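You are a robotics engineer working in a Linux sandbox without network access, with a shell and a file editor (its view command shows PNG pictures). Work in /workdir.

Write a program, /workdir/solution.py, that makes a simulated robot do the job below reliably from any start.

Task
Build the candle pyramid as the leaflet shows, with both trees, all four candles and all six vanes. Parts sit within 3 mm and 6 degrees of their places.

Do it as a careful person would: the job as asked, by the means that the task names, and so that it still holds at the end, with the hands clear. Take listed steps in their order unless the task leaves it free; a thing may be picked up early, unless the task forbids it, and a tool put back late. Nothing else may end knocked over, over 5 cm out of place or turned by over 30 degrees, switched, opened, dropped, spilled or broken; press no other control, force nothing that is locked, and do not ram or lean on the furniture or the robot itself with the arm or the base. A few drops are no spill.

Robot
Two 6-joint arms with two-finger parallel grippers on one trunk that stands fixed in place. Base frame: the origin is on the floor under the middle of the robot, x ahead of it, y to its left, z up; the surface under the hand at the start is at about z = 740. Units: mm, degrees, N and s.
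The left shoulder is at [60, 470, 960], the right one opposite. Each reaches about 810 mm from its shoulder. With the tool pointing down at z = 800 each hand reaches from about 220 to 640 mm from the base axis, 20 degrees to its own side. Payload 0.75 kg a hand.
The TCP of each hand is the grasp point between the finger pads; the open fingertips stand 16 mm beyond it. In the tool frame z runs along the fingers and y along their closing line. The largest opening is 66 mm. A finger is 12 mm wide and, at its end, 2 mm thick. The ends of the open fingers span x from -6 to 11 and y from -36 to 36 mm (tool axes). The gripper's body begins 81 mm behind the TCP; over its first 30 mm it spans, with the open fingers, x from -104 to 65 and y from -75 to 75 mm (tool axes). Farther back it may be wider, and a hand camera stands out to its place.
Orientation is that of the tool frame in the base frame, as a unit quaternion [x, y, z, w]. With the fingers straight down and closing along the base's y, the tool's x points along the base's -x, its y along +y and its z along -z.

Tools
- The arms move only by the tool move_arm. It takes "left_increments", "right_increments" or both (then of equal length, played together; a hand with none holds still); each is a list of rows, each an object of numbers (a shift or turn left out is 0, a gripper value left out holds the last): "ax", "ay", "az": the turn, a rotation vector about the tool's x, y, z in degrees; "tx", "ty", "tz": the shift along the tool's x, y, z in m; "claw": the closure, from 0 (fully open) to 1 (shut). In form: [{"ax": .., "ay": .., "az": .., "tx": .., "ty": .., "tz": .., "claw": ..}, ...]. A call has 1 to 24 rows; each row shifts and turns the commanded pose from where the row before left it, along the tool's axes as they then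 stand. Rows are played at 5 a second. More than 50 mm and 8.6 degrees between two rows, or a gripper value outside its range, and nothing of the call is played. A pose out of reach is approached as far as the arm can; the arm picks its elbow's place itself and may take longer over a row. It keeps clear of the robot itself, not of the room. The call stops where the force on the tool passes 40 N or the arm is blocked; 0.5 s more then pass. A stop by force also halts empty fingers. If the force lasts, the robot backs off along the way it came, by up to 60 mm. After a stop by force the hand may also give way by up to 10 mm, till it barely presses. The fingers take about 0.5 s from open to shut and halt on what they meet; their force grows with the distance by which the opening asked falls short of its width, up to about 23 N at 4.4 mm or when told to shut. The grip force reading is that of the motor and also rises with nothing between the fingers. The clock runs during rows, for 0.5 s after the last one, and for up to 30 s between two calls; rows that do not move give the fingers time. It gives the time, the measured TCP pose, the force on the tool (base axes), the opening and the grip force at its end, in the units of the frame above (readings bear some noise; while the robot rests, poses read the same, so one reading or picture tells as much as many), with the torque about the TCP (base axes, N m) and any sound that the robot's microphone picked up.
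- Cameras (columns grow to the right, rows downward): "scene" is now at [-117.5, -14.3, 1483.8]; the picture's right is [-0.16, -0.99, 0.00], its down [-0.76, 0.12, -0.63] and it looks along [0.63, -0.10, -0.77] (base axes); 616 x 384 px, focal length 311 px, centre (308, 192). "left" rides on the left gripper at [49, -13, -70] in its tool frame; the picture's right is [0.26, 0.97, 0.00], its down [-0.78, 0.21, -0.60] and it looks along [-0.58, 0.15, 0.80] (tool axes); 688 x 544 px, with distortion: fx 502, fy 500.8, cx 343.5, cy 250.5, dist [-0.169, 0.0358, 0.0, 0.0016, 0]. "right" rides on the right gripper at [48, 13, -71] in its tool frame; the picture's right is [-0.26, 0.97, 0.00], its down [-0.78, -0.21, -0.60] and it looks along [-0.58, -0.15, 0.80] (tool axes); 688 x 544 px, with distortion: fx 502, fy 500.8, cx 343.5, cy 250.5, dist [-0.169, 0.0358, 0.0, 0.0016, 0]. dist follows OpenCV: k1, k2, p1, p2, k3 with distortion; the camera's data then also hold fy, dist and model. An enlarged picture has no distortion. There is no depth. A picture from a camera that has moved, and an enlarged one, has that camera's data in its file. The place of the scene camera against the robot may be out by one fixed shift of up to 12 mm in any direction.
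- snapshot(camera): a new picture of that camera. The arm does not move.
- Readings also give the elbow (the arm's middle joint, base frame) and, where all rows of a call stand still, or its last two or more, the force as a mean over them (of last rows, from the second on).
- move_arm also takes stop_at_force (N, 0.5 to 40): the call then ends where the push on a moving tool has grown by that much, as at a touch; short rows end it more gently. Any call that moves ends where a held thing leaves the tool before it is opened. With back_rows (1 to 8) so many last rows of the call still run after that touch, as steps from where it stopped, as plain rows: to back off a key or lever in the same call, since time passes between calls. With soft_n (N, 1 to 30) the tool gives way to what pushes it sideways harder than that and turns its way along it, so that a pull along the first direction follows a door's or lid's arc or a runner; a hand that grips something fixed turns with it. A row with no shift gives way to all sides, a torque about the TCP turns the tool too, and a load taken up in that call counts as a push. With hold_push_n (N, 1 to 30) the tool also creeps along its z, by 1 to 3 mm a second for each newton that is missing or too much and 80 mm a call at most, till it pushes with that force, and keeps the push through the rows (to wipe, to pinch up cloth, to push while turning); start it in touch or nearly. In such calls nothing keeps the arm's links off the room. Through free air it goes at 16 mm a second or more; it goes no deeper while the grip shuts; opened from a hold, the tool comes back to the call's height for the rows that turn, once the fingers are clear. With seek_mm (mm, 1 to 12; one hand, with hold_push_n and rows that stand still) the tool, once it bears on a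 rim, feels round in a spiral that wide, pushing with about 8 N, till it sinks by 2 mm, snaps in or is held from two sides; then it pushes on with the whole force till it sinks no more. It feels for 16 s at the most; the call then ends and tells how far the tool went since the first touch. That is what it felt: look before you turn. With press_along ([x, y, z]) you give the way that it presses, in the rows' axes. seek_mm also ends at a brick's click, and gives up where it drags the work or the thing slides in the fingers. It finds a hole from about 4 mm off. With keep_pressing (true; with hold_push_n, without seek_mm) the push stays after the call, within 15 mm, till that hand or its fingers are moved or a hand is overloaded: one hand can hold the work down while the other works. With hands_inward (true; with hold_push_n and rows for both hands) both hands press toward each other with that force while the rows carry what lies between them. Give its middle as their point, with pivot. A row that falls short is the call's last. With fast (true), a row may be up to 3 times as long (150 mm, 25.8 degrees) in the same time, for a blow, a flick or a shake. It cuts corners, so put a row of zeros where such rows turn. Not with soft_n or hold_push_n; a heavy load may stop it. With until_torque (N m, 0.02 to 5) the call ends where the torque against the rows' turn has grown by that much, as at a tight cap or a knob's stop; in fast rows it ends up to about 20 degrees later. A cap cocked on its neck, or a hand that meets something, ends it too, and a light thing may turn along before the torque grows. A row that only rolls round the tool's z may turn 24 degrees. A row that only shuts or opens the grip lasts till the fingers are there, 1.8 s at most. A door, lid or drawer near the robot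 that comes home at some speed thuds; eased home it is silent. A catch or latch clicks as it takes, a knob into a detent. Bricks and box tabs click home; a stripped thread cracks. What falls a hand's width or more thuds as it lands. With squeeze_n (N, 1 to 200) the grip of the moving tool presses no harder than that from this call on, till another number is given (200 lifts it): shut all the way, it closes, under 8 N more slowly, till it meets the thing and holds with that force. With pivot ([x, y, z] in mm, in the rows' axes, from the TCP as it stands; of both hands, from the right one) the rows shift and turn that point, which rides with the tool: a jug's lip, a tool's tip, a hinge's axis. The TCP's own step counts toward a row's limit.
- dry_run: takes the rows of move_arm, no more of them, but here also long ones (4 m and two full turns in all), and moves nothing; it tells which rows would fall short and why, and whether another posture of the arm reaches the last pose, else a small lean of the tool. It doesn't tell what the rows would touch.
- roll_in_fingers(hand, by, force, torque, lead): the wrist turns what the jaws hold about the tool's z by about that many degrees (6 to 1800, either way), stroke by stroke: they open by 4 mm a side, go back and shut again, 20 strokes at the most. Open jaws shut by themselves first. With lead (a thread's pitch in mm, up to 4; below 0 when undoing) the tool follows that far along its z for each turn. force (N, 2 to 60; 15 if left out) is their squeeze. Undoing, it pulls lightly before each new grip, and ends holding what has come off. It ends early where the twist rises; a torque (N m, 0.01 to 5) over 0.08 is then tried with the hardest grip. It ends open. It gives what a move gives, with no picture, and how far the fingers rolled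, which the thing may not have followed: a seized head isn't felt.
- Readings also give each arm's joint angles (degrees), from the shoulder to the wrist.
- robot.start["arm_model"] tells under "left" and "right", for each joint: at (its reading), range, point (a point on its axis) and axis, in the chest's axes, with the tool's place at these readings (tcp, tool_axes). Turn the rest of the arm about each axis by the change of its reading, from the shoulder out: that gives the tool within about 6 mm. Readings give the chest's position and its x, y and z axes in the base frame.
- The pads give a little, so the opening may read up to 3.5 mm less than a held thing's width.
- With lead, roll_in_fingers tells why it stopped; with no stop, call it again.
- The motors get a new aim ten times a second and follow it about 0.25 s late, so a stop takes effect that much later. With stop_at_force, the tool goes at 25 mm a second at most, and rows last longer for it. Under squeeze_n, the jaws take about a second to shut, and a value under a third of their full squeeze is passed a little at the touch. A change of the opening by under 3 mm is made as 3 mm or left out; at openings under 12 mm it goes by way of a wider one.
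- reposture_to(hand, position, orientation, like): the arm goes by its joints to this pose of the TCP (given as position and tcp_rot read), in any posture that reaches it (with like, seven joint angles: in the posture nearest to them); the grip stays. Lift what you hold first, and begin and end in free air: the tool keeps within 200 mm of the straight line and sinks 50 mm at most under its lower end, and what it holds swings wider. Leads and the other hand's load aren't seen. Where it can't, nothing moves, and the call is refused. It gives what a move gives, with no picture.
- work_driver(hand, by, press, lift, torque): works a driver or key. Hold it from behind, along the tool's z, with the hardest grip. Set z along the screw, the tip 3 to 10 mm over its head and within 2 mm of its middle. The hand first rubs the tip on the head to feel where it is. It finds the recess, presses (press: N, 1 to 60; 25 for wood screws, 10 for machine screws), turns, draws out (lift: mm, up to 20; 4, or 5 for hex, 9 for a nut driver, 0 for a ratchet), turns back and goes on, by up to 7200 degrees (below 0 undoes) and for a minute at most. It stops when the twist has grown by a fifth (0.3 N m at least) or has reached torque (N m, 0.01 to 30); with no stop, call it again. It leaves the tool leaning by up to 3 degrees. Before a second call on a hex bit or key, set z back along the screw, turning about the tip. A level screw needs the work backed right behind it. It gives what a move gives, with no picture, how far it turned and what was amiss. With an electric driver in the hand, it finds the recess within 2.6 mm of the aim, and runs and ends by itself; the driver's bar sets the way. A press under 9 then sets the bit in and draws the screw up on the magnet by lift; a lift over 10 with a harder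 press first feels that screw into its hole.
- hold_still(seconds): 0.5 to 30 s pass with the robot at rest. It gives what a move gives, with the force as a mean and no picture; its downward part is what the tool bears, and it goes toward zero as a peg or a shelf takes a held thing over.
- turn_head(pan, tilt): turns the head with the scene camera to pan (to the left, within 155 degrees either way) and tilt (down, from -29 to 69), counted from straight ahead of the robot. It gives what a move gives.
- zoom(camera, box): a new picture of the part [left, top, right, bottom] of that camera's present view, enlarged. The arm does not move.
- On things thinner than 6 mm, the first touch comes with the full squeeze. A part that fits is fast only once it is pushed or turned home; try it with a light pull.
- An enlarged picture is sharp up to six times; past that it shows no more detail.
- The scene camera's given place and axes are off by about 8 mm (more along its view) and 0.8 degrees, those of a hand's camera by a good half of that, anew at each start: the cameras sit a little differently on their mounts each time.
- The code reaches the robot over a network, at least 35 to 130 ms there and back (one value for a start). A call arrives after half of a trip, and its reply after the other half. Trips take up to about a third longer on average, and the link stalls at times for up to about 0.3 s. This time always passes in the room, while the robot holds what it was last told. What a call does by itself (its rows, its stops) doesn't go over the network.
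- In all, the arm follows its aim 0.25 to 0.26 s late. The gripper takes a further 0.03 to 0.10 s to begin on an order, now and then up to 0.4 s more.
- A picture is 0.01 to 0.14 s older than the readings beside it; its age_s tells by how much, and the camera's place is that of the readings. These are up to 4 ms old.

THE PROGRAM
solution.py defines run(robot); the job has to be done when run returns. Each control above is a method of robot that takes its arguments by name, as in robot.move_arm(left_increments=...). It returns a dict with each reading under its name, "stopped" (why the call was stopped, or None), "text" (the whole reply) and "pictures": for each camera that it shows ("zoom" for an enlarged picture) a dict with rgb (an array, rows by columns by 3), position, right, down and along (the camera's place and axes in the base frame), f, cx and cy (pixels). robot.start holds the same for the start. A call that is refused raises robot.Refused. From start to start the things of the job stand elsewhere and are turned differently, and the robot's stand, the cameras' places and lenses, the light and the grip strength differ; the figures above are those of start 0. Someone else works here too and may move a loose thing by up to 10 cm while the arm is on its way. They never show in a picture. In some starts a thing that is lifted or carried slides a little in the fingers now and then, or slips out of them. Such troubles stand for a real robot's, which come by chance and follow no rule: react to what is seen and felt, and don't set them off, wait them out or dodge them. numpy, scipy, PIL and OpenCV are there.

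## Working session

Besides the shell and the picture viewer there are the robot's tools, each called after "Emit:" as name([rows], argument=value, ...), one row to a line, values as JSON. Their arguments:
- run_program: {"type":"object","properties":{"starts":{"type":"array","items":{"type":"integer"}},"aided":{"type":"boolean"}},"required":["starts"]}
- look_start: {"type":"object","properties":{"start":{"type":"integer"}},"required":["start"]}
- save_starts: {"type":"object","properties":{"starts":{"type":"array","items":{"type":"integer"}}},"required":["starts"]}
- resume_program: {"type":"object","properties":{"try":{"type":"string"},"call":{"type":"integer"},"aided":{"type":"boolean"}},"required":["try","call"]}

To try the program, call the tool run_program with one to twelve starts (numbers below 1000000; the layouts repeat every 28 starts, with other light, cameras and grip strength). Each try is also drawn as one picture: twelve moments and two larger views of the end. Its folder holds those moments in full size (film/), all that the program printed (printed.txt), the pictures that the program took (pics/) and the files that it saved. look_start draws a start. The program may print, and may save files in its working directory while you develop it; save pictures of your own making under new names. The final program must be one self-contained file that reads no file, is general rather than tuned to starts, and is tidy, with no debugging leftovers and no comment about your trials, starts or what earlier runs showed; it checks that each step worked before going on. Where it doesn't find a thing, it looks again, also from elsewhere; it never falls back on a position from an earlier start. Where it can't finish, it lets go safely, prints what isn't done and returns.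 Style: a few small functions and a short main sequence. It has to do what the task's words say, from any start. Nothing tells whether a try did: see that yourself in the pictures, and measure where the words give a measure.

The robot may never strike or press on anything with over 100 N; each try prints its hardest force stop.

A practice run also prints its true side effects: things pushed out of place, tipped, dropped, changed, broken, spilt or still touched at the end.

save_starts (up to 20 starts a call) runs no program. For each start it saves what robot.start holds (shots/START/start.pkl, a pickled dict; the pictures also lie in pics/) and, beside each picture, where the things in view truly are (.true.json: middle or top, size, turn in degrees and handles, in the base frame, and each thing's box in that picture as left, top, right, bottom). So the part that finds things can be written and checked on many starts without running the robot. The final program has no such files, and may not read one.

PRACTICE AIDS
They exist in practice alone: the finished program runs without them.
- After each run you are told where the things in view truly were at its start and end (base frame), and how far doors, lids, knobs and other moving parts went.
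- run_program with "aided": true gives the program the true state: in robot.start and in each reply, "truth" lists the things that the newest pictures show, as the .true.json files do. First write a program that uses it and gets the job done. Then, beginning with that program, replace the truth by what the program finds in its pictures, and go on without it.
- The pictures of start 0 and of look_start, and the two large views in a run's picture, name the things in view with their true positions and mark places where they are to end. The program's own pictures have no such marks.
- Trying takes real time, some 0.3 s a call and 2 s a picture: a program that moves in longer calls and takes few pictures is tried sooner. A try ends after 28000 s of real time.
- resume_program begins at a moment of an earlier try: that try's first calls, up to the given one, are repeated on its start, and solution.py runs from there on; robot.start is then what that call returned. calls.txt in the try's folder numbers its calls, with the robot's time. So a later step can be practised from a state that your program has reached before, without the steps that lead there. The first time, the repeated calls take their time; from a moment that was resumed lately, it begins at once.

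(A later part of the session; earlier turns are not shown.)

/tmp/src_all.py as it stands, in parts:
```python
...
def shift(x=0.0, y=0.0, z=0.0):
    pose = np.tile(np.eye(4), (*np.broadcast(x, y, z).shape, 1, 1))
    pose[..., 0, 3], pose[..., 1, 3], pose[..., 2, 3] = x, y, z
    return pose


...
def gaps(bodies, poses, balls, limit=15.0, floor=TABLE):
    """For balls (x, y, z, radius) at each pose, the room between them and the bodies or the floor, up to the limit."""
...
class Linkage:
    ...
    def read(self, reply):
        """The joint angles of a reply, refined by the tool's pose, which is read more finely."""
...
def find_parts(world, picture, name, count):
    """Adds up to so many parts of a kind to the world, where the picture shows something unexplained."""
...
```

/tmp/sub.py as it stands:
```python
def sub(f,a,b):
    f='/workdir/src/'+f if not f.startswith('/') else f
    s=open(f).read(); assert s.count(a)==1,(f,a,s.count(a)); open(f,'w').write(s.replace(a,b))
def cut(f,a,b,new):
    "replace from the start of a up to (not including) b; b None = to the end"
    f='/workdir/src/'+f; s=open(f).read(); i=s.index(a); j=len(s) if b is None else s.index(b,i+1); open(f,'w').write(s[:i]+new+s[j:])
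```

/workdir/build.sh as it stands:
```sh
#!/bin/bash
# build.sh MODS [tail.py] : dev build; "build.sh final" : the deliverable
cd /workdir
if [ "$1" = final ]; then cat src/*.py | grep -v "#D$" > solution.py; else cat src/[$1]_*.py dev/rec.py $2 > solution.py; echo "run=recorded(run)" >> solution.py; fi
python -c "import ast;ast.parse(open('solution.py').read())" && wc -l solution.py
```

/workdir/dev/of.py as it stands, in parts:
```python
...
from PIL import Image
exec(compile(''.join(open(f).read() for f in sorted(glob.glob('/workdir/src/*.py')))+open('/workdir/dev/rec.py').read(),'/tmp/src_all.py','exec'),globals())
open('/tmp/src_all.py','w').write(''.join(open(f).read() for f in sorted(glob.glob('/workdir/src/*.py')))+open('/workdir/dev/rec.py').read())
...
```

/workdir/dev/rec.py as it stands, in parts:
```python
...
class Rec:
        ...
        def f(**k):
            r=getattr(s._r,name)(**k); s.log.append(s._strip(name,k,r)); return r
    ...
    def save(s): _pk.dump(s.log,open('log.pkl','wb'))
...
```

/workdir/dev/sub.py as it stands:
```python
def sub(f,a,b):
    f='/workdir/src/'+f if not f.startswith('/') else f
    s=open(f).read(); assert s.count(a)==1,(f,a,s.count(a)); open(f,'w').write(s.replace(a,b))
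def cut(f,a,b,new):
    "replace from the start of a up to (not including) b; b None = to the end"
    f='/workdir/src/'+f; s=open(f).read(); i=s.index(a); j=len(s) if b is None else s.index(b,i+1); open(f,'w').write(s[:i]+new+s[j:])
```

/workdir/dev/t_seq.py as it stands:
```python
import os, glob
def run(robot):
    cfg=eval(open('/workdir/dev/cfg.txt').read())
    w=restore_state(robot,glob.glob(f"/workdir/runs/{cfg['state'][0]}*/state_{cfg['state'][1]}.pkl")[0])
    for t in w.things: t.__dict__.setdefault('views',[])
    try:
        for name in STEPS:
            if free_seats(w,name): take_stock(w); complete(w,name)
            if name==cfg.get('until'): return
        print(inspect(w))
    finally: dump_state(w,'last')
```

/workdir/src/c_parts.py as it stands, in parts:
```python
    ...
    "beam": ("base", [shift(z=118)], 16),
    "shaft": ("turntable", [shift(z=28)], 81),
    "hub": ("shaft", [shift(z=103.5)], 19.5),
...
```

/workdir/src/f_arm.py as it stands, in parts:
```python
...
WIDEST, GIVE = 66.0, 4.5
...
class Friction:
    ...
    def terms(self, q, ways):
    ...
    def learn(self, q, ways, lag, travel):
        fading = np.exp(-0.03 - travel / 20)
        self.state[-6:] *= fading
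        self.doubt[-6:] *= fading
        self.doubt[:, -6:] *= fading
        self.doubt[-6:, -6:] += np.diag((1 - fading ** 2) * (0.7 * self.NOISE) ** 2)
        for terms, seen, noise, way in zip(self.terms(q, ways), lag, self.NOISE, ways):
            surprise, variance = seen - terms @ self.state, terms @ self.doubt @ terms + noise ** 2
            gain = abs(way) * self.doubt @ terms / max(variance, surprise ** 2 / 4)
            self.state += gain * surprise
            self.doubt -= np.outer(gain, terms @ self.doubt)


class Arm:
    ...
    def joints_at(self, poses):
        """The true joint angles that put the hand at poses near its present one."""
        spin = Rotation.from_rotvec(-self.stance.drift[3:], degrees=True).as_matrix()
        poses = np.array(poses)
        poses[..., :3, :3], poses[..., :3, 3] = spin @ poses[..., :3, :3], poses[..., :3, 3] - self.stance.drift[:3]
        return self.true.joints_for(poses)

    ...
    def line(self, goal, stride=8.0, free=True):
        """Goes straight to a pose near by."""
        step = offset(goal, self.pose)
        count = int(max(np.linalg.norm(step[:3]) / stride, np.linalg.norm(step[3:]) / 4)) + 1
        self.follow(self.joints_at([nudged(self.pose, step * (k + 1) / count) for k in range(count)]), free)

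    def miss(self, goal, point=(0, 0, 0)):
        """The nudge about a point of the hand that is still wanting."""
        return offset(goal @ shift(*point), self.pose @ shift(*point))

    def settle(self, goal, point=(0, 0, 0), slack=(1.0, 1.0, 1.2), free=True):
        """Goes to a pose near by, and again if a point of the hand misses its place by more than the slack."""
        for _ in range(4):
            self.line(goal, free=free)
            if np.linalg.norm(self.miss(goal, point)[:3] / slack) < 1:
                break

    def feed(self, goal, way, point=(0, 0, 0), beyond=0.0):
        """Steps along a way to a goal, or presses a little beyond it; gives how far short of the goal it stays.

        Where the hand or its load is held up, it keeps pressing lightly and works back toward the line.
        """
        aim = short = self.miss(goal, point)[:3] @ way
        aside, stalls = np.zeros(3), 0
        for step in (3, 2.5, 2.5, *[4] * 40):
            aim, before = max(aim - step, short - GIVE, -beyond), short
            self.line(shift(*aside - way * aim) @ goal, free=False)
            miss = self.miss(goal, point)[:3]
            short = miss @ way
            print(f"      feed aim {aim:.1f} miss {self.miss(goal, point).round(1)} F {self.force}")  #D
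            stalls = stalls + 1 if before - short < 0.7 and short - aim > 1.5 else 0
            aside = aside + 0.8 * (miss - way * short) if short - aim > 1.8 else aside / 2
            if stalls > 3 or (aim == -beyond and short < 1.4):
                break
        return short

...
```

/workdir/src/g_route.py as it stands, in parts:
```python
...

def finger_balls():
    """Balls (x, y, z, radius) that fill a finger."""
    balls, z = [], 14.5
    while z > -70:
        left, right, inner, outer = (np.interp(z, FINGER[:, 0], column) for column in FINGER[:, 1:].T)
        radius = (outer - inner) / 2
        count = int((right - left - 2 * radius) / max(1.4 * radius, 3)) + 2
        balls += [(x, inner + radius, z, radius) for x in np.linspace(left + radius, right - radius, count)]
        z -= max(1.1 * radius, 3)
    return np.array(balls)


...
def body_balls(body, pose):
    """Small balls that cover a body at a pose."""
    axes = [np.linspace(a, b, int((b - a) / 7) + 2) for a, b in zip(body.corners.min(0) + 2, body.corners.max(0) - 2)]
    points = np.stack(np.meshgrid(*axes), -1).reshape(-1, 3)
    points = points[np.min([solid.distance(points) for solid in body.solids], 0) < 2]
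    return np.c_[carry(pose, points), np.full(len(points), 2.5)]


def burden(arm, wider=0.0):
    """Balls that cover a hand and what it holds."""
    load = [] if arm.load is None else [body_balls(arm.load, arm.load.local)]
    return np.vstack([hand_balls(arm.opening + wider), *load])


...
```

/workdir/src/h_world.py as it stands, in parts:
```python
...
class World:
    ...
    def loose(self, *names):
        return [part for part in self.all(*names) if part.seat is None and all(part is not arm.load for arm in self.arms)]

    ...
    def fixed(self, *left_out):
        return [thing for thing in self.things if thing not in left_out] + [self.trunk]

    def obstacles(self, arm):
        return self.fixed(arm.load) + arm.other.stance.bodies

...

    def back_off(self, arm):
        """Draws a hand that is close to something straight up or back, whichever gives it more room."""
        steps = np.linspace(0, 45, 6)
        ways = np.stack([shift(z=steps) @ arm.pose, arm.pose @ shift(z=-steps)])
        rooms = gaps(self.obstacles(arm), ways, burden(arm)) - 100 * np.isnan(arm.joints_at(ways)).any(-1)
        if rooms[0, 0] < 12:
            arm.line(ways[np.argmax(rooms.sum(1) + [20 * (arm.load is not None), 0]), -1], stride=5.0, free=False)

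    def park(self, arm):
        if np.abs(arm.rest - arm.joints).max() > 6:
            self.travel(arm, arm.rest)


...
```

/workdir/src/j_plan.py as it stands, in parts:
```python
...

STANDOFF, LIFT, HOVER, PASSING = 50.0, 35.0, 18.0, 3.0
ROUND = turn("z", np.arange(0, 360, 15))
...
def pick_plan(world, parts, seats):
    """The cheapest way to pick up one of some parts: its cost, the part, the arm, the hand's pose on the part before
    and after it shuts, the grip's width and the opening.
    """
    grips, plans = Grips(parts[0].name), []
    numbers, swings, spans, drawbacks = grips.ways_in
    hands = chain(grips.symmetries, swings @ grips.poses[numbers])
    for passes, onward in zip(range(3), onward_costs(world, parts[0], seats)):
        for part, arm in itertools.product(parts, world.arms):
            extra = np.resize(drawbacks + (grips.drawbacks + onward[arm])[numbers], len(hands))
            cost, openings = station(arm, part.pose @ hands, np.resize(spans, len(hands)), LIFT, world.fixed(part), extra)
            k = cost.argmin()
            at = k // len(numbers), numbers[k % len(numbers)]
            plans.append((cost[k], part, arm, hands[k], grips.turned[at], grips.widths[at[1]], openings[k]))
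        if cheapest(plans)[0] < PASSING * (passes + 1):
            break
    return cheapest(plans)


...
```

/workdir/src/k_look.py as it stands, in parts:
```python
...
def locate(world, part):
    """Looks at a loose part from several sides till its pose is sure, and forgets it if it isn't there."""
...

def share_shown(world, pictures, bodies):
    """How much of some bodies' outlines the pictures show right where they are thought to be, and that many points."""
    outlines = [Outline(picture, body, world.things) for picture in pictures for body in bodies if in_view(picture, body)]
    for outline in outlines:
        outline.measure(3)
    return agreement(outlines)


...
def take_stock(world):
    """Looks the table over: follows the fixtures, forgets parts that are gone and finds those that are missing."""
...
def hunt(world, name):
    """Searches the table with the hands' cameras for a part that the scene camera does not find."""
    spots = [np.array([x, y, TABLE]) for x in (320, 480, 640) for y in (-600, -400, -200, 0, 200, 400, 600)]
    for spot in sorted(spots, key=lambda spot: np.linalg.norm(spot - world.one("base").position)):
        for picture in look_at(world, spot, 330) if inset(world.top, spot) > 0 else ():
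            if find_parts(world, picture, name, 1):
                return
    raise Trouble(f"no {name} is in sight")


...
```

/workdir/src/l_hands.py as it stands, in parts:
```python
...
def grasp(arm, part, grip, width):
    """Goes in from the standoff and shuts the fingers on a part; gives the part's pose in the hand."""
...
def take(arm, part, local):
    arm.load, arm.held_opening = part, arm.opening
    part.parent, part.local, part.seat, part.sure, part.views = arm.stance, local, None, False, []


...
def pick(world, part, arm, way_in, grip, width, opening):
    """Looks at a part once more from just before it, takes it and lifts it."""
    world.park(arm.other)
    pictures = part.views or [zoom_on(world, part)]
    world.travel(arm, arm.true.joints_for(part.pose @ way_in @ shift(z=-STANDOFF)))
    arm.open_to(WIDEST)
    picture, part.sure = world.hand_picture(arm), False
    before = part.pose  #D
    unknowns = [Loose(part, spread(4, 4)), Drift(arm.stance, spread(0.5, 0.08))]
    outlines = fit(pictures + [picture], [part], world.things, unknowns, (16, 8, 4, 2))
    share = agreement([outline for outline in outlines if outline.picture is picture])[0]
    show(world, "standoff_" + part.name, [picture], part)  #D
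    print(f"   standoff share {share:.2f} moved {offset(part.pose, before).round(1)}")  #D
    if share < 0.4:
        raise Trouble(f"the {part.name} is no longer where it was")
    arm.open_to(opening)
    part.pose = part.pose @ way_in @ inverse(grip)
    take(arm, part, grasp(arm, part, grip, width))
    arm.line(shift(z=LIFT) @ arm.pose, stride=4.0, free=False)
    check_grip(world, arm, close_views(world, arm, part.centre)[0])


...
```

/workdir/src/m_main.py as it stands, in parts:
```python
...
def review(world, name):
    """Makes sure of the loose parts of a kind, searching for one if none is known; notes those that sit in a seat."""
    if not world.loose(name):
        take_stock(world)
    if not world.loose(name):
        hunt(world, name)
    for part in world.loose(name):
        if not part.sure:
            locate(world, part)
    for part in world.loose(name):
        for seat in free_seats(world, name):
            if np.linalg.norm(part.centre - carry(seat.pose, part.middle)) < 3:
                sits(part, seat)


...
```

```bash
cd /workdir/dev; cat > ed.py <<'E'
from sub import *
sub('c_parts.py','[shift(z=28)], 81)','[shift(z=24)], 85)')
sub('f_arm.py','''        for terms, seen, noise, way in zip(self.terms(q, ways), lag, self.NOISE, ways):
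            surprise, variance = seen - terms @ self.state, terms @ self.doubt @ terms + noise ** 2
            gain = abs(way) * self.doubt @ terms / max(variance, surprise ** 2 / 4)
''','''        for k, terms, seen, noise, way in zip(range(-6, 0), self.terms(q, ways), lag, self.NOISE, ways):
            surprise = abs(way) * (seen - terms @ self.state)
            self.doubt[k, k] += max(surprise ** 2 / 4 - terms @ self.doubt @ terms - noise ** 2, 0)
            gain = abs(way) * self.doubt @ terms / (terms @ self.doubt @ terms + noise ** 2)
''')
sub('f_arm.py','*[4] * 40):\n            aim, before = max(aim - step, short - GIVE, -beyond), short','*[4] * 60):\n            aim, before = max(aim - step, short - GIVE - stalls / 2, -beyond), short')
sub('f_arm.py','''            self.line(goal, free=free)
''','''            self.line(goal, free=free)
            print(f"      feed settle miss {self.miss(goal, point).round(1)}")  #D
''')
cut('h_world.py','    def back_off(self, arm):','    def park(','''    def headroom(self, part):
        """How far a part has to be lifted to come clear of all else."""
        lifts = np.arange(LIFT, 130, 10)
        return lifts[gaps(self.fixed(part), shift(z=lifts), body_balls(part, part.pose), 8).argmax()]

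    def back_off(self, arm):
        """Draws a hand that is close to something straight up or, if it is empty and that gives more room, back."""
        steps = np.linspace(0, 45 if arm.load is None else self.headroom(arm.load), 6)
        ways = np.stack([shift(z=steps) @ arm.pose, arm.pose @ shift(z=-steps)])
        rooms = gaps(self.obstacles(arm), ways, burden(arm)) - 100 * np.isnan(arm.joints_at(ways)).any(-1)
        if rooms[0, 0] < 12:
            arm.line(ways[np.argmax(rooms.sum(1) + [90 * (arm.load is not None), 0]), -1], stride=5.0, free=False)

''')
sub('j_plan.py','STANDOFF, LIFT, HOVER, PASSING = 50.0, 35.0, 18.0, 3.0','PASSING = 3.0')
sub('g_route.py','def finger_balls():','STANDOFF, LIFT, HOVER = 50.0, 35.0, 18.0\n\n\ndef finger_balls():')
sub('j_plan.py','np.resize(spans, len(hands)), LIFT, world.fixed(part), extra)','np.resize(spans, len(hands)), world.headroom(part),\n                                     world.fixed(part), extra)')
sub('l_hands.py','''    take(arm, part, grasp(arm, part, grip, width))
    arm.line(shift(z=LIFT) @ arm.pose''','''    take(arm, part, grasp(arm, part, grip, width))
    arm.line(shift(z=world.headroom(part)) @ arm.pose''')
sub('k_look.py','''def share_shown(''','''def make_sure(world, name):
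    """Looks closely at the loose parts of a kind whose pose is in doubt; gives those that are left."""
    for part in world.loose(name):
        if not part.sure:
            locate(world, part)
    return world.loose(name)


def share_shown(''')
sub('k_look.py','if find_parts(world, picture, name, 1):','if find_parts(world, picture, name, 1) and make_sure(world, name):')
cut('m_main.py','    if not world.loose(name):\n        take_stock','    for part in world.loose(name):\n        for seat','''    if not make_sure(world, name):
        take_stock(world)
        if not make_sure(world, name):
            hunt(world, name)
''')
E
python ed.py; cd ..; ./build.sh a-m dev/t_seq.py; cat dev/cfg.txt
```

```text
2321 solution.py
dict(until='none',state=('025','candle4'))
```

Emit:
resume_program(try="029_start0", call=540)

```text
start 0: the program ran to its end; ended at 3069 s after 1154 calls; force stops 2, the hardest at 56 N; side effects: none; picture: runs/030_start0/film.png
truly, at the start (base frame, mm): pyramid base middle [495.0, -122.0, 760.0], turned -89.0 degrees; slim candle middle [375.0, -328.0, 783.0], turned -93.0 degrees; slim candle middle [371.0, -394.0, 783.0], turned -93.0 degrees; slim candle middle [368.0, -460.0, 783.0], turned -93.0 degrees; slim candle middle [364.0, -526.0, 783.0], turned -93.0 degrees; turntable middle [520.0, -340.0, 771.0], turned 6.0 degrees; little fir tree middle [303.0, -178.0, 772.0], turned 135.0 degrees; little fir tree middle [293.0, -443.0, 772.0], turned -58.0 degrees; turned post middle [538.0, -462.0, 806.0], turned -93.0 degrees; turned post middle [536.0, -510.0, 806.0], turned -93.0 degrees; cross beam middle [669.0, -483.0, 759.0], turned 57.0 degrees; centre shaft middle [533.0, -558.0, 810.0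], turned -93.0 degrees; fan hub middle [443.0, -556.0, 773.0], turned 35.0 degrees; fan vane middle [429.0, 410.0, 752.0], turned 110.0 degrees; fan vane middle [340.0, 248.0, 753.0], turned 1.0 degrees; fan vane middle [403.0, 95.0, 756.0], turned -151.0 degrees
truly, at the end (base frame, mm): pyramid base middle [495.0, -121.0, 760.0], turned -89.0 degrees; slim candle middle [424.0, -52.0, 796.0], turned 121.0 degrees; slim candle middle [426.0, -193.0, 796.0], turned 122.0 degrees; slim candle middle [567.0, -191.0, 796.0], turned 92.0 degrees; slim candle middle [565.0, -50.0, 796.0], turned -61.0 degrees; turntable middle [496.0, -121.0, 784.0], turned 90.0 degrees; little fir tree middle [462.0, -122.0, 800.0], turned 77.0 degrees; little fir tree middle [530.0, -121.0, 800.0], turned -147.0 degrees; turned post middle [494.0, -47.0, 816.0], turned 91.0 degrees; turned post middle [496.0, -196.0, 816.0], turned 91.0 degrees; cross beam middle [495.0, -122.0, 864.0], turned 91.0 degrees; centre shaft middle [532.0, -558.0, 810.0], turned -93.0 degrees; fan hub middle [442.0, -556.0, 773.0], turned 35.0 degrees; fan vane middle [429.0, 410.0, 752.0], turned 110.0 degrees; fan vane middle [340.0, 248.0, 753.0], turned 1.0 degrees; fan vane middle [401.0, 96.0, 754.0], turned -149.0 degrees
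rea 3595 at [ 608. -155.  753.] tilt 152
   identify beam share 0.25 merit -29/-114 at [ 587.  -146.6  775.4] tilt 95
   identify beam share 0.08 merit -296/-436 at [ 433.1 -168.9  768.1] tilt 49
   found beam area 2009 at [470.   1. 764.] tilt 15
   identify beam share 0.46 merit 17/-136 at [ 457.6 -101.3  760.4] tilt 48
   identify beam share 0.34 merit -236/-266 at [ 458.2 -101.6  762.1] tilt 42
   identify beam share 0.24 merit -538/-584 at [ 458.8 -101.8  763.7] tilt 44
Setback: no beam is in sight
beam try 11 call 1390 cpu 414
   found beam area 3597 at [ 608. -155.  753.] tilt 152
   identify beam share 0.27 merit 7/-93 at [ 584.6 -146.4  777.2] tilt 104
   identify beam share 0.31 merit -172/-422 at [ 455.5 -122.7  780. ] tilt 120
   identify beam share 0.25 merit -269/-466 at [ 442.3 -110.2  773.8] tilt 51
   found beam area 3595 at [ 608. -155.  753.] tilt 152
   identify beam share 0.27 merit -13/-50 at [ 588.1 -146.6  773.9] tilt 102
   identify beam share 0.32 merit -252/-397 at [ 452.3 -142.   777.1] tilt 121
   identify beam share 0.19 merit -416/-518 at [ 439.8 -113.1  772.8] tilt 62
   found beam area 975 at [487.  32. 764.] tilt 7
   identify beam share 0.57 merit 496/313 at [ 608.4 -141.5  754. ] tilt 97
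   identify beam share 0.00 merit -51/-72 at [ 533.8 -395.   771.7] tilt 61
Setback: no beam is in sight
beam try 12 call 1501 cpu 465
   found beam area 3598 at [ 608. -155.  753.] tilt 152
   identify beam share 0.27 merit 59/-62 at [ 585.3 -145.4  777.6] tilt 89
   identify beam share 0.28 merit -210/-358 at [ 455.  -118.5  777.3] tilt 120
   identify beam share 0.22 merit -317/-451 at [ 443.1 -107.6  772.5] tilt 43
   found beam area 3594 at [ 608. -155.  753.] tilt 152
   identify beam share 0.23 merit 155/10 at [ 576.1 -145.8  784.7] tilt 83
   found beam area 1790 at [479.  56. 764.] tilt 15
   identify beam share 0.51 merit 438/433 at [ 610.3 -135.1  753.4] tilt 85
   identify beam share 0.00 merit -67/-69 at [ 554.8 -424.2  772.1] tilt 149
Setback: no beam is in sight
beam try 13 call 1606 cpu 499
STATE last call 1606
Traceback (most recent call last):
  File "solution.py", line 2274, in run
    try: fn(r)
         ~~^^^
  File "solution.py", line 2317, in run
    if free_seats(w,name): take_stock(w); complete(w,name)
                                          ~~~~~~~~^^^^^^^^
  File "solution.py", line 2190, in complete
    raise Trouble(f"a {name} could not be set in")
sol.Trouble: a beam could not be set in
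calls 1155 cpu 498
```

```bash
cd /workdir/dev; cat > ed.py <<'E'
from sub import *
sub('/workdir/dev/rec.py','''        try: fn(r)
        except Exception: _tb.print_exc(file=__import__('sys').stdout)
        finally: r.save(); print('calls',len(r.log),'cpu',round(_tm.process_time()-t))''','''        so=_sys.stdout; _sys.stdout=f=open('out.txt','w',buffering=1)
        try: fn(r)
        except Exception: _tb.print_exc(file=f)
        finally:
            _sys.stdout=so; f.close(); r.save(); L=open('out.txt').read().splitlines()
            print('\\n'.join([l[:110] for l in L if l.startswith('Setback')][:6]+[l[:150] for l in L[-1:]])); print('calls',len(r.log),'cpu',round(_tm.process_time()-t))''')
sub('/workdir/dev/t_seq.py',"    for t in w.things: t.__dict__.setdefault('views',[])\n","    for t in w.things: t.__dict__.setdefault('views',[])\n    for a in w.arms: assert np.abs(a.nominal.read(robot.start)-a.stance.joints).max()<.6,'STATE MISMATCH'\n")
E
python ed.py; echo "dict(until='none',state=('029','beam1'))" > cfg.txt; cd ..; rm -rf runs/030*/ov runs/030*/log.pkl runs/030*/pics; ./build.sh a-m dev/t_seq.py; df -h /workdir | tail -1; du -sh runs
```

```text
2325 solution.py
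/dev/vda        252G  3.2G   78G   4% /
1.7G	runs
```

Emit:
resume_program(try="029_start0", call=540)

```text
start 0: the program ran to its end; ended at 1966 s after 612 calls; force stops 0; side effects: none; picture: runs/031_start0/film.png
truly, at the start (base frame, mm): pyramid base middle [495.0, -122.0, 760.0], turned -89.0 degrees; slim candle middle [375.0, -328.0, 783.0], turned -93.0 degrees; slim candle middle [371.0, -394.0, 783.0], turned -93.0 degrees; slim candle middle [368.0, -460.0, 783.0], turned -93.0 degrees; slim candle middle [364.0, -526.0, 783.0], turned -93.0 degrees; turntable middle [520.0, -340.0, 771.0], turned 6.0 degrees; little fir tree middle [303.0, -178.0, 772.0], turned 135.0 degrees; little fir tree middle [293.0, -443.0, 772.0], turned -58.0 degrees; turned post middle [538.0, -462.0, 806.0], turned -93.0 degrees; turned post middle [536.0, -510.0, 806.0], turned -93.0 degrees; cross beam middle [669.0, -483.0, 759.0], turned 57.0 degrees; centre shaft middle [533.0, -558.0, 810.0], turned -93.0 degrees; fan hub middle [443.0, -556.0, 773.0], turned 35.0 degrees; fan vane middle [429.0, 410.0, 752.0], turned 110.0 degrees; fan vane middle [340.0, 248.0, 753.0], turned 1.0 degrees; fan vane middle [403.0, 95.0, 756.0], turned -151.0 degrees
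truly, at the end (base frame, mm): pyramid base middle [495.0, -121.0, 760.0], turned -89.0 degrees; slim candle middle [424.0, -52.0, 796.0], turned 121.0 degrees; slim candle middle [426.0, -193.0, 796.0], turned 122.0 degrees; slim candle middle [567.0, -191.0, 796.0], turned 92.0 degrees; slim candle middle [565.0, -50.0, 796.0], turned -61.0 degrees; turntable middle [496.0, -122.0, 784.0], turned 90.0 degrees; little fir tree middle [462.0, -121.0, 800.0], turned 76.0 degrees; little fir tree middle [530.0, -122.0, 800.0], turned -147.0 degrees; turned post middle [494.0, -46.0, 816.0], turned 95.0 degrees; turned post middle [497.0, -196.0, 816.0], turned 89.0 degrees; cross beam middle [495.0, -122.0, 864.0], turned 91.0 degrees; centre shaft middle [495.0, -122.0, 848.0], turned -70.0 degrees; fan hub middle [495.0, -122.0, 914.0], turned -94.0 degrees; fan vane middle [500.0, -55.0, 912.0], turned 85.0 degrees; fan vane middle [555.0, -91.0, 912.0], turned 27.0 degrees; fan vane middle [552.0, -159.0, 911.0], turned -33.0 degrees
Setback: the vane does not seem to sit in its place
STATE last call 1152
calls 613 cpu 188
```

```bash
cd /workdir; grep -v "^      feed" runs/031_start0/out.txt | cut -c1-170
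```

```text
shaft try 1 call 550 cpu 3
  pick shaft cost 0.9 right at [  0.   0. 114.] lean 75 width 8.0 open 24 skew 0
   standoff share 0.95 moved [-1.  -0.4  0.4 -0.1  0.1  0. ]
   grasp miss [ 0.5 -0.4  0.2  0.  -0.1  0. ] opening 4.5 width 8.0
   in hand share 0.92 moved [ 0.2  0.1 -0.2 -0.3 -0.3 -1.2] opening 4.5
  place cost 0.0 right open 22
   in hand share 0.88 moved [-0.4 -0.   1.   0.1  0.1  0.2] opening 4.5
   aim all 0.96 share 0.83 carrier 0.98 in hand [-0.4 -0.   1.   0.1  0.1  0.3] seat [-0.4 -0.6 -0.  -0.1 -0.  -0.1] drift [-0.1  0.  -0.1  0.   0.   0. ]
   attempt 0 short 62.8
   in hand share 0.79 moved [ 0.1 -0.5 -0.1  0.3 -0.4  0.8] opening 4.3
   aim all 0.93 share 0.78 carrier 0.97 in hand [ 0.2 -0.6 -0.2  0.3 -0.5  0.8] seat [ 0.   0.3 -0.1 -0.   0.  -0.3] drift [-0.2  0.4  0.5 -0.   0.  -0. ]
   attempt 1 short 63.8
   in hand share 0.80 moved [ 0.3 -0.2 -0.5  0.1 -0.4  0.2] opening 4.3
   aim all 0.93 share 0.82 carrier 0.97 in hand [ 0.5 -0.3 -0.8  0.1 -0.4  0.3] seat [-0.  -0.2 -0.1  0.  -0.   0.1] drift [-0.1  0.6  0.7 -0.   0.  -0. ]
   attempt 2 short 1.3
   after release share 0.98 off seat [ 0.5  0.2  0.  -0.1  0.1 -0. ]
STATE shaft1 call 645
hub try 1 call 656 cpu 23
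   identify hub share 0.82 merit 1215/0 at [ 442.2 -554.2  773.8] tilt 0
  pick hub cost 0.0 right at [ 0.  0. 42.] lean 15 width 17.8 open 34 skew 0
   standoff share 0.86 moved [ 0.   0.   0.  -0.  -0.1  0.1]
   grasp miss [ 0.4 -0.5 -0.1  0.1 -0.2 -0.1] opening 16.6 width 17.8
   in hand share 0.80 moved [ 0.1 -0.   0.4 -0.2 -0.6 -0.6] opening 16.6
  place cost 0.0 right open 34
   in hand share 0.71 moved [-0.7  0.1  1.3  0.1  1.1  0.3] opening 16.6
   aim all 0.93 share 0.84 carrier 0.96 in hand [-0.5  0.1  0.1  0.2  1.3  0.4] seat [-0.6 -0.3 -0.  -0.  -0.1 -0. ] drift [ 0.   0.2 -0.1  0.  -0.  -0. ]
   attempt 0 short -0.6
   after release share 0.85 off seat [ 0.9 -0.1 -0.8  0.1 -0.9  0.4]
STATE hub1 call 694
vane try 1 call 705 cpu 34
   identify vane share 0.96 merit 1373/1042 at [431.5 412.1 749.9] tilt 76
   identify vane share 0.97 merit 1271/1025 at [342.  250.6 751.5] tilt 51
   identify vane share 0.99 merit 1173/828 at [404.6  97.7 755.3] tilt 55
   identify vane share 0.99 merit 899/875 at [555.2 186.6 767.7] tilt 2
   identify vane share 0.95 merit 748/586 at [579.  319.4 754.3] tilt 75
   identify vane share 0.97 merit 902/738 at [528.7 110.8 757.9] tilt 14
  pick vane cost 3.6 left at [ 87. -11.   1.] lean 46 width 2.7 open 19 skew 0
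   standoff share 0.71 moved [-0.   0.1 -0.   0.5 -0.5  0.1]
   grasp miss [ 0.4 -0.8  0.1 -0.1  0.   0.1] opening 2.0 width 2.7
   in hand share 0.88 moved [-0.3  0.1  0.2  0.5  1.2  0.2] opening 2.0
  pass cost 3.5 direct 10.1 (array([ 8., -0., 13.]), array([480., 160., 940.]))
   in hand share 0.78 moved [-0.1 -0.5 -0.7 -0.7 -0.3 -0.2] opening 2.0
   meeting share 0.81 drift [-0.2  0.  -0.3  0.   0.  -0. ]
   grasp miss [-0.6 -0.4  2.3  0.2 -0.1 -0. ] opening 11.0 width 11.8
   in hand share 0.83 moved [ 0.   0.3 -0.1  0.8 -0.1  0.7] opening 11.0
  place cost 0.1 right open 28
   in hand share 0.88 moved [-0.6 -0.2  1.4 -0.4  0.  -0.9] opening 11.0
   aim all 0.90 share 0.89 carrier 0.84 in hand [-1.  -0.3  0.9 -0.8  0.4 -0.8] seat [ 0.5 -1.  -0.3 -0.   0.2 -1. ] drift [-0.4  0.3 -0.3  0.  -0.  -0. ]
   attempt 0 short -1.6
   after release share 0.94 off seat [-0.2 -0.1  0.7 -1.2  0.5  1.2]
STATE vane1 call 783
vane try 1 call 783 cpu 69
  pick vane cost 7.5 left at [ 16. -16.   7.] lean 20 width 13.2 open 29 skew 0
   standoff share 0.82 moved [-0.5  1.1  0.7  0.3  0.5 -0.6]
   grasp miss [-1.3  0.1 -1.9  0.   0.1  0.1] opening 13.0 width 13.2
   in hand share 0.71 moved [-1.1  0.  -1.6 -0.7  2.2 -0.9] opening 13.0
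  pass cost inf direct 3.9 []
  place cost 3.9 left open 30
   in hand share 0.86 moved [ 1.6  0.1 -0.6  0.1 -2.1  0.6] opening 13.0
   aim all 0.92 share 0.86 carrier 0.98 in hand [ 1.3  0.1 -0.1  0.3 -2.2  0.7] seat [ 0.5 -1.   0.1  0.2  0.2  1.3] drift [-0.  -0.  -0.3 -0.   0.   0. ]
   attempt 0 short 0.3
   after release share 0.97 off seat [ 0.3 -0.5  2.7  2.4 -2.  -1.9]
Setback: the vane does not seem to sit in its place
vane try 2 call 819 cpu 76
   stock vane area 2673 share 0.23 at [405.  98. 755.]
   identify vane share 0.96 merit 675/625 at [ 435.3 -149.6  912.1] tilt 5
  pick vane cost 8.5 left at [ 8.  0. 15.] lean 14 width 11.8 open 28 skew 0
   standoff share 1.00 moved [-0.1  0.1  0.1  0.3  0.1  0.2]
   grasp miss [-0.4  0.4  0.3 -0.2  0.1  0. ] opening 11.0 width 11.8
   in hand share 0.79 moved [ 0.8 -0.1 -0.5 -0.2  0.5 -0.4] opening 11.0
  pass cost 9.0 direct inf (array([ 87., -11.,   1.]), array([480., 160., 870.]))
   in hand share 0.72 moved [-0.5  0.3  1.1  0.3 -0.2  0. ] opening 11.0
   meeting share 0.85 drift [-0.6  0.4  0.5 -0.  -0.   0. ]
   grasp miss [ 0.1 -0.2  0.2  0.2  0.  -0.1] opening 2.0 width 2.7
   in hand share 0.88 moved [-1.5  0.1  0.2 -0.3 -0.1  0.2] opening 2.0
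  pass cost 5.2 direct inf (array([21.,  0., 16.]), array([420., 160., 940.]))
   in hand share 0.83 moved [-0.8 -0.1 -0.7  1.   0.2 -0.4] opening 2.0
   meeting share 0.90 drift [ 1.2  0.3  0.9 -0.  -0.1 -0.1]
   grasp miss [-0.4 -1.7  2.2 -0.3 -0.2 -0.6] opening 11.9 width 11.8
   in hand share 0.81 moved [ 2.9 -1.  -1.1 -3.2 -0.5  2.1] opening 11.7
  place cost 1.8 left open 29
   in hand share 0.78 moved [ 0.2 -0.1 -0.2 -0.1 -0.2  0.1] opening 11.7
   aim all 0.91 share 0.78 carrier 0.74 in hand [ 0.2 -0.1 -0.2 -0.  -0.2  0.1] seat [ 0.2 -0.1  0.   0.5 -0.4  0.5] drift [-0.   0.1 -0.2 -0.   0.  -0. ]
   attempt 0 short -0.5
   after release share 0.95 off seat [-0.  -0.4 -0.5 -1.6 -1.5  2.2]
STATE vane2 call 912
vane try 1 call 912 cpu 105
   identify vane share 0.95 merit 568/534 at [ 436.1 -151.6  910.6] tilt 5
  pick vane cost 8.9 left at [22.  0. 16.] lean 13 width 11.8 open 28 skew 0
   standoff share 1.00 moved [-0.1  0.   0.  -0.  -0.   0. ]
   grasp miss [-0.7  0.1  0.1 -0.2  0.   0.2] opening 11.0 width 11.8
   in hand share 0.86 moved [-0.6 -0.2 -0.  -0.3 -0.1 -0.1] opening 11.0
  pass cost 9.9 direct inf (array([82.,  1.,  7.]), array([ 420.,  240., 1010.]))
   in hand share 0.84 moved [-0.2  0.2  1.1  0.6  0.1  0.1] opening 11.0
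   meeting share 0.94 drift [-0.6 -0.3  0.7 -0.  -0.  -0. ]
   grasp miss [-1.1  0.5 -1.1 -0.2  0.4 -0.2] opening 2.0 width 2.7
   in hand share 0.89 moved [-0.7 -0.1  0.3 -0.1  0.5  0. ] opening 2.0
  pass cost inf direct 6.2 []
  place cost 6.2 right open 20
   in hand share 0.84 moved [ 0.8  0.1 -0.5  0.2 -0.1  0.3] opening 2.0
   aim all 0.92 share 0.87 carrier 0.93 in hand [ 0.8  0.2 -0.5  0.2 -0.2  0.3] seat [-0.4 -0.5 -0.2 -0.2 -0.  -0.7] drift [ 0.  -0.  -0.1 -0.   0.   0. ]
   attempt 0 short -1.4
   after release share 0.84 off seat [ 0.6 -0.2 -0.3  2.3 -0.1  1.7]
STATE vane3 call 975
vane try 1 call 975 cpu 128
  pick vane cost 14.3 left at [ 7.  0. 20.] lean 52 width 11.8 open 20 skew 0
   standoff share 0.92 moved [-0.  -0.   0.  -0.  -0.   0.1]
   grasp miss [ 0.3 -0.4  0.7  0.   0.1  0.3] opening 11.0 width 11.8
   in hand share 0.89 moved [ 0.3 -0.4 -0.3  0.3 -0.3  0.5] opening 11.0
  pass cost 13.7 direct inf (array([22., -0., -9.]), array([ 360.,  240., 1010.]))
   in hand share 0.77 moved [-0.5  0.5 -0.9  0.4  0.5 -0.4] opening 11.0
   meeting share 0.89 drift [-0.1  0.7 -0.4  0.  -0.1  0. ]
   grasp miss [-1.5  0.4 -0.7  0.1  0.3  0.1] opening 11.0 width 11.8
   in hand share 0.75 moved [ 1.2 -0.4  0.9 -0.4 -0.6  0.3] opening 11.0
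  pass cost 9.6 direct inf (array([82., 12., 13.]), array([420., 160., 940.]))
   in hand share 0.80 moved [-1.5  0.4 -0.8  0.1  0.5 -0.4] opening 11.0
   meeting share 0.83 drift [ 0.3 -0.2 -0.1  0.   0.   0. ]
   grasp miss [ 0.  -1.  -0.2  0.   0.6  0.4] opening 2.0 width 2.7
   in hand share 0.83 moved [ 1.1 -0.1 -1.2  0.4 -0.6  0.6] opening 2.0
  place cost 6.3 left open 20
   in hand share 0.86 moved [ 0.8 -0.  -1.1 -0.1  0.  -0.5] opening 2.0
   aim all 0.95 share 0.87 carrier 0.89 in hand [ 0.8 -0.  -1.1 -0.2  0.1 -0.6] seat [-0.2 -0.2 -0.   0.1 -0.1  1.8] drift [-0.2 -0.  -0.3  0.   0.  -0. ]
   attempt 0 short -0.1
   after release share 0.97 off seat [ 0.5  0.3  0.1 -1.3  1.5  1.3]
STATE vane5 call 1058
vane try 1 call 1058 cpu 150
  pick vane cost inf left at [ 6.  0. 10.] lean 70 width 11.8 open 0 skew 0
  hook left at [418.  86. 767.] lean 28 pull [-37.  41.  -0.]
vane try 2 call 1074 cpu 153
   identify vane share 0.96 merit 1110/818 at [362.3 123.9 758.8] tilt 77
  pick vane cost 4.2 left at [91. -8.  2.] lean 56 width 2.7 open 19 skew 0
   standoff share 0.64 moved [ 0.   0.  -0.1 -0.1  0.2 -0. ]
   grasp miss [ 0.  -0.7 -0.3 -0.1 -0.1 -0. ] opening 2.0 width 2.7
   in hand share 0.90 moved [ 0.4 -0.1 -0.2  0.3  0.2  0.2] opening 2.0
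  pass cost 4.0 direct inf (array([22.,  0., 16.]), array([360., 240., 870.]))
   in hand share 0.83 moved [-0.9  0.2  0.9 -0.  -0.2  0.3] opening 2.0
   meeting share 0.90 drift [-0.5  0.1 -0.1  0.  -0.   0.1]
   grasp miss [-0.3  0.  -0.   0.2  0.  -0. ] opening 11.0 width 11.8
   in hand share 0.90 moved [ 0.2  0.1 -0.  -0.1  0.1  0.1] opening 11.0
  place cost 0.4 right open 28
   in hand share 0.86 moved [-0.1 -0.2  0.7 -0.2 -0.1  0.2] opening 11.0
   aim all 0.88 share 0.86 carrier 0.88 in hand [-0.1 -0.2  0.5 -0.3 -0.1  0.2] seat [ 0.8 -0.8 -0.2  0.  -0.2 -0.1] drift [-0.4  0.1 -0.4  0.   0.   0. ]
   attempt 0 short -1.1
   after release share 0.92 off seat [0.3 0.3 0.6 1.3 1.8 2.4]
STATE vane6 call 1141
   inspect candle share 0.91 hits 147 off [-0.  -0.2  1.3 -0.1 -0.   0. ]
   inspect candle share 0.93 hits 219 off [ 0.2  0.2  0.6  0.2 -0.2  0.3]
   inspect candle share 0.92 hits 147 off [-0.2  0.2  0.5  0.4 -0.1  0. ]
   inspect candle share 0.93 hits 90 off [-0.4  0.3  0.1  0.9  0.2  0. ]
   inspect post share 0.86 hits 256 off [-0.1 -0.1  0.   0.1 -0.1  0. ]
   inspect post share 0.93 hits 275 off [-0.1 -0.1 -0.7  0.   0.1  0. ]
   inspect shaft share 0.90 hits 97 off [ 0.4  0.7  0.1  0.2 -0.1 -0.1]
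   inspect turntable share 0.89 hits 359 off [ 0.3 -0.1  0.5  0.6 -0.6 -1.4]
   inspect hub share 0.88 hits 215 off [ 0.2  0.5 -0.4  0.1  0.5 -4.2]
   inspect tree share 0.95 hits 233 off [ 0.2 -0.1 -0.  -0.5  0.3  1. ]
   inspect tree share 0.94 hits 279 off [-0.1 -0.3  0.9 -0.7  0.6  1.5]
   inspect vane share 0.92 hits 201 off [-1.1 -0.2  0.4 -2.9 -0.4 -0.7]
   inspect vane share 0.94 hits 192 off [-0.6  0.6 -0.1 -0.8  2.2  1.7]
   inspect vane share 0.82 hits 193 off [0.3 0.3 0.1 1.3 1.9 2.5]
   inspect vane share 0.79 hits 214 off [ 0.5  0.1 -0.2  2.1  0.6  0.7]
   inspect vane share 0.86 hits 246 off [ 0.5 -0.1  0.8  0.  -2.6  0. ]
   inspect vane share 0.94 hits 198 off [-0.1 -0.5  0.  -1.8 -1.6  2.5]
   inspect beam share 0.89 hits 274 off [-0.5 -0.4 -0.2  0.1  1.3 -0. ]
True
STATE last call 1152
```

View /workdir/runs/031_start0/film.png

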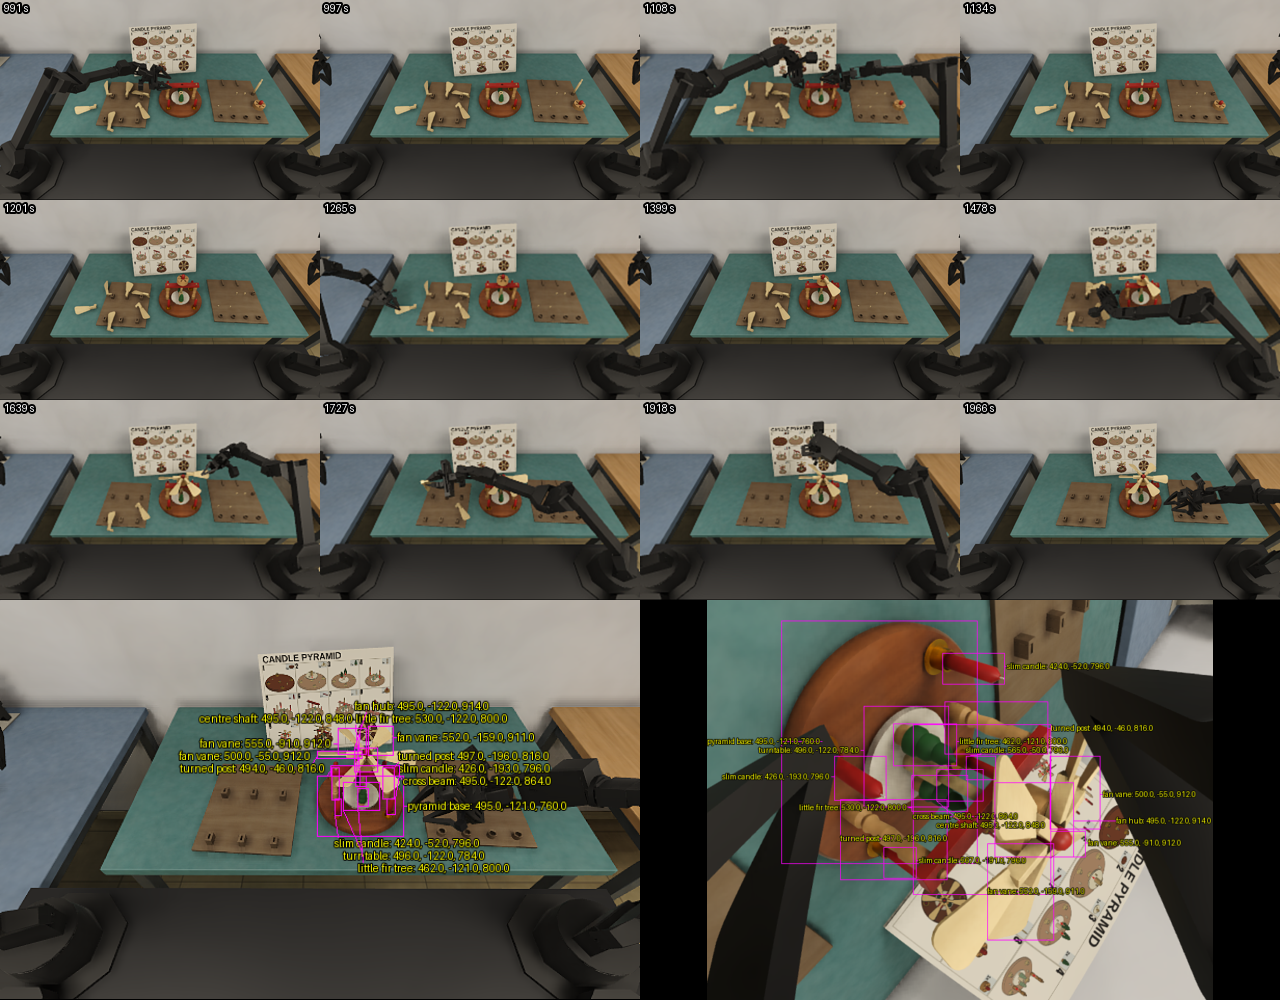

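```bash
cd /workdir; awk '/attempt/{print; n++} n<3' runs/031_start0/out.txt | grep -v "in hand\|aim all" | sed -n '10,75p' | cut -c7-90 | paste - - | cut -c1-190; echo; grep -n -B16 "attempt 0 short 0.3" runs/031_start0/out.txt | cut -c1-120
```

```text
feed settle miss [ 0.1 -0.8 -3.4 -0.3 -0.1 -0.3]	feed settle miss [-1.1 -0.1 -2.  -0.1  0.2 -0.1]
feed settle miss [-1.7  0.8 -0.5  0.2  0.3 -0. ]	feed settle miss [-1.2  0.2 -1.1 -0.1 -0.   0.2]
feed aim 86.1 miss [  0.6   0.2 -86.8  -0.1   0.2   0.1] F [2.9 0.1 3.8]	feed aim 83.6 miss [  1.2   0.3 -83.5   0.1  -0.1   0.1] F [-3.7 -2.   3.2]
feed aim 81.1 miss [  0.6   0.4 -81.8   0.1   0.1  -0. ] F [2.2 0.7 4. ]	feed aim 77.3 miss [  0.8   0.3 -78.3   0.1   0.1  -0. ] F [2.7 0.2 2.9]
feed aim 73.8 miss [  0.8   0.3 -74.8   0.1   0.1  -0. ] F [2.1 0.5 4.3]	feed aim 70.4 miss [  0.8   0.3 -71.5   0.1   0.1   0.1] F [2.9 0.7 4.4]
feed aim 67.0 miss [  1.1   0.6 -67.7   0.2  -0.    0. ] F [-2.7 -1.6  3.5]	feed aim 63.2 miss [  0.3   0.2 -63.2   0.1   0.    0.1] F [0.1 0.  4.4]
feed aim 59.2 miss [  0.1  -0.6 -63.1  -0.2  -0.1   0.2] F [-1.8  0.9  6.6]	feed aim 58.1 miss [ -0.   -0.8 -63.   -0.3   0.    0.2] F [3.4 1.3 6. ]
feed aim 57.5 miss [ -0.1  -1.  -63.   -0.5   0.    0.3] F [3.3 2.5 6.4]	feed aim 57.0 miss [  0.6  -1.6 -62.8  -0.9   0.    0.4] F [8.5 4.2 6.2]
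empt 0 short 62.8	empt 0 short 62.8
feed settle miss [-1.8  0.3 -0.6  0.  -0.   0.2]	feed settle miss [-0.6  0.5 -0.5  0.   0.  -0.1]
feed settle miss [-0.6  0.5 -0.6  0.   0.  -0.1]	feed settle miss [-0.8  0.7  0.4  0.   0.1  0.2]
feed aim 84.6 miss [  1.3  -0.5 -85.1   0.   -0.    0.1] F [ 1.4 -0.4  3.2]	feed aim 82.1 miss [  1.8  -0.1 -81.8   0.1  -0.2  -0. ] F [1.2 1.3 4.3]
feed aim 79.6 miss [  2.    0.1 -79.9   0.1  -0.1  -0. ] F [2.2 1.5 4.2]	feed aim 75.6 miss [  1.8  -0.4 -76.    0.   -0.2  -0. ] F [0.6 0.2 3.3]
feed aim 71.6 miss [  1.9  -0.1 -72.5  -0.   -0.3   0.1] F [ 2.6 -0.6  3.6]	feed aim 68.1 miss [  1.2   0.  -69.    0.1   0.1  -0.1] F [-3.  -0.6  4.4]
feed aim 64.5 miss [  0.8   0.2 -65.2   0.1  -0.1   0.2] F [2.6 0.4 4.2]	feed aim 60.7 miss [  0.7  -0.3 -63.9  -0.1  -0.    0.3] F [0.5 0.6 4.9]
feed aim 59.5 miss [  0.7  -0.6 -63.8  -0.2  -0.1   0.4] F [-2.1 -1.2  6. ]	feed aim 58.8 miss [  0.5  -0.8 -63.8  -0.3   0.1   0.2] F [1.8 1.  7.7]
feed aim 58.4 miss [  1.1  -1.1 -63.7  -0.4   0.2   0. ] F [2.3 1.6 6.4]	feed aim 57.7 miss [  1.2  -1.  -63.7  -0.4   0.2   0. ] F [0.8 1.3 8.3]
empt 1 short 63.8	empt 1 short 63.8
feed settle miss [-0.7  0.3 -0.8 -0.1  0.1  0.1]	feed settle miss [ 0.2  0.3 -0.5 -0.1 -0.3  0.2]
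feed aim 85.5 miss [  0.9  -0.2 -87.3  -0.    0.1   0.1] F [ 0.3 -0.2  4.3]	feed aim 83.0 miss [  0.7  -0.5 -83.7  -0.1   0.2   0. ] F [ 1.6 -0.1  3.3]
feed aim 80.5 miss [  1.4  -0.1 -80.7   0.    0.2   0. ] F [2.5 0.3 3.9]	feed aim 76.5 miss [  1.8  -0.1 -77.3   0.1  -0.2   0. ] F [-2.9 -1.8  2.9]
feed aim 72.8 miss [  1.4   0.  -72.6   0.1  -0.   -0.1] F [-1.  -1.   3.3]	feed aim 68.8 miss [  1.6   0.2 -68.9   0.1   0.1  -0.1] F [1.7 1.2 5.1]
feed aim 64.8 miss [  1.6  -0.1 -65.    0.1  -0.   -0.1] F [ 2.  -0.6  4. ]	feed aim 60.8 miss [  0.8   0.6 -60.4   0.2   0.1  -0.1] F [1.2 0.1 4.2]
feed aim 56.8 miss [  1.    0.4 -56.3   0.1  -0.1   0.1] F [-1.3 -0.6  2.9]	feed aim 52.8 miss [  1.3   0.4 -54.3   0.2  -0.2   0.1] F [-1.2 -0.7  3.6]
feed aim 49.8 miss [  0.6   0.3 -50.7   0.2   0.2   0. ] F [3.8 0.9 4.5]	feed aim 46.2 miss [  1.4  -0.2 -45.5   0.   -0.1  -0.1] F [-3.8 -1.5  3.9]
feed aim 42.2 miss [  0.7  -0.7 -41.7  -0.   -0.1  -0. ] F [-3.  -1.5  3.6]	feed aim 38.2 miss [  1.5   0.4 -37.3   0.1  -0.1  -0.1] F [4.7 1.2 2.4]
feed aim 34.2 miss [  1.5   0.6 -33.5   0.2  -0.2  -0.1] F [-10.9  -4.2   3.6]	feed aim 30.2 miss [  0.2   0.3 -30.8   0.1   0.2  -0.1] F [-3.3 -1.7  4.8]
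feed aim 26.3 miss [ -0.3   0.4 -26.9   0.1   0.4  -0.2] F [-1.8 -1.6  4.8]	feed aim 22.3 miss [  0.5   0.6 -21.2   0.2  -0.2   0.2] F [ 0.8 -0.5  4.3]
feed aim 18.3 miss [ -0.    0.3 -19.    0.1  -0.1   0.2] F [-8.5 -3.1  4.6]	feed aim 14.5 miss [ -0.6   0.  -16.4   0.    0.1   0.3] F [-3.1 -1.1  2.8]
feed aim 11.9 miss [  1.5  -0.  -12.5  -0.   -0.2  -0.1] F [-1.3  0.   2.8]	feed aim 8.1 miss [ 0.7 -0.1 -7.4  0.1 -0.1 -0.2] F [-11.4  -4.    4.8]
feed aim 4.1 miss [ 0.1  0.3 -5.3  0.   0.1  0.1] F [2.8 1.2 5. ]	feed aim 0.8 miss [ 0.  -0.2 -1.5 -0.1 -0.1  0.2] F [-11.   -4.    5.9]
feed aim -1.5 miss [-0.6 -0.4 -1.3 -0.3 -0.  -0. ] F [-2.  -1.2  3.6]	empt 2 short 1.3
empt 0 short -0.6	empt 0 short -1.6

160-   in hand share 0.71 moved [-1.1  0.  -1.6 -0.7  2.2 -0.9] opening 13.0
161-  pass cost inf direct 3.9 []
162-  place cost 3.9 left open 30
163-   in hand share 0.86 moved [ 1.6  0.1 -0.6  0.1 -2.1  0.6] opening 13.0
164-   aim all 0.92 share 0.86 carrier 0.98 in hand [ 1.3  0.1 -0.1  0.3 -2.2  0.7] seat [ 0.5 -1.   0.1  0.2  0.2  1.3]
165-      feed settle miss [ 1.1 -0.5  0.1  0.4  0.1  0. ]
166-      feed settle miss [ 0.8  0.   2.4 -0.3 -0.2  0.2]
167-      feed settle miss [ 1.1  0.3  1.9 -0.2 -0.2  0.3]
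168-      feed settle miss [ 1.2  0.3  1.6 -0.1 -0.2  0.3]
169-      feed aim 18.4 miss [  1.   -1.7 -17.7  -0.1   0.2  -0. ] F [-5.5  8.5  4.9]
170-      feed aim 15.9 miss [  0.9  -1.7 -14.   -0.3   0.    0. ] F [-8.  12.5  4.3]
171-      feed aim 13.4 miss [  1.2  -1.3 -10.5  -0.1  -0.2   0.1] F [-7.1 11.5  6.1]
172-      feed aim 9.4 miss [ 1.4 -1.  -7.3 -0.4  0.   0.2] F [-6.3 10.5  5.4]
173-      feed aim 5.4 miss [ 0.  -0.8 -3.3 -0.1 -0.1 -0.1] F [-6.1 11.8  5.4]
174-      feed aim 1.4 miss [ 1.   0.1 -1.8 -0.   0.4  0.3] F [-4.6  6.4  4.4]
175-      feed aim -1.5 miss [ 1.8  0.8 -0.3 -0.   0.7  0.3] F [-6.7  9.7  5.2]
176:   attempt 0 short 0.3
```

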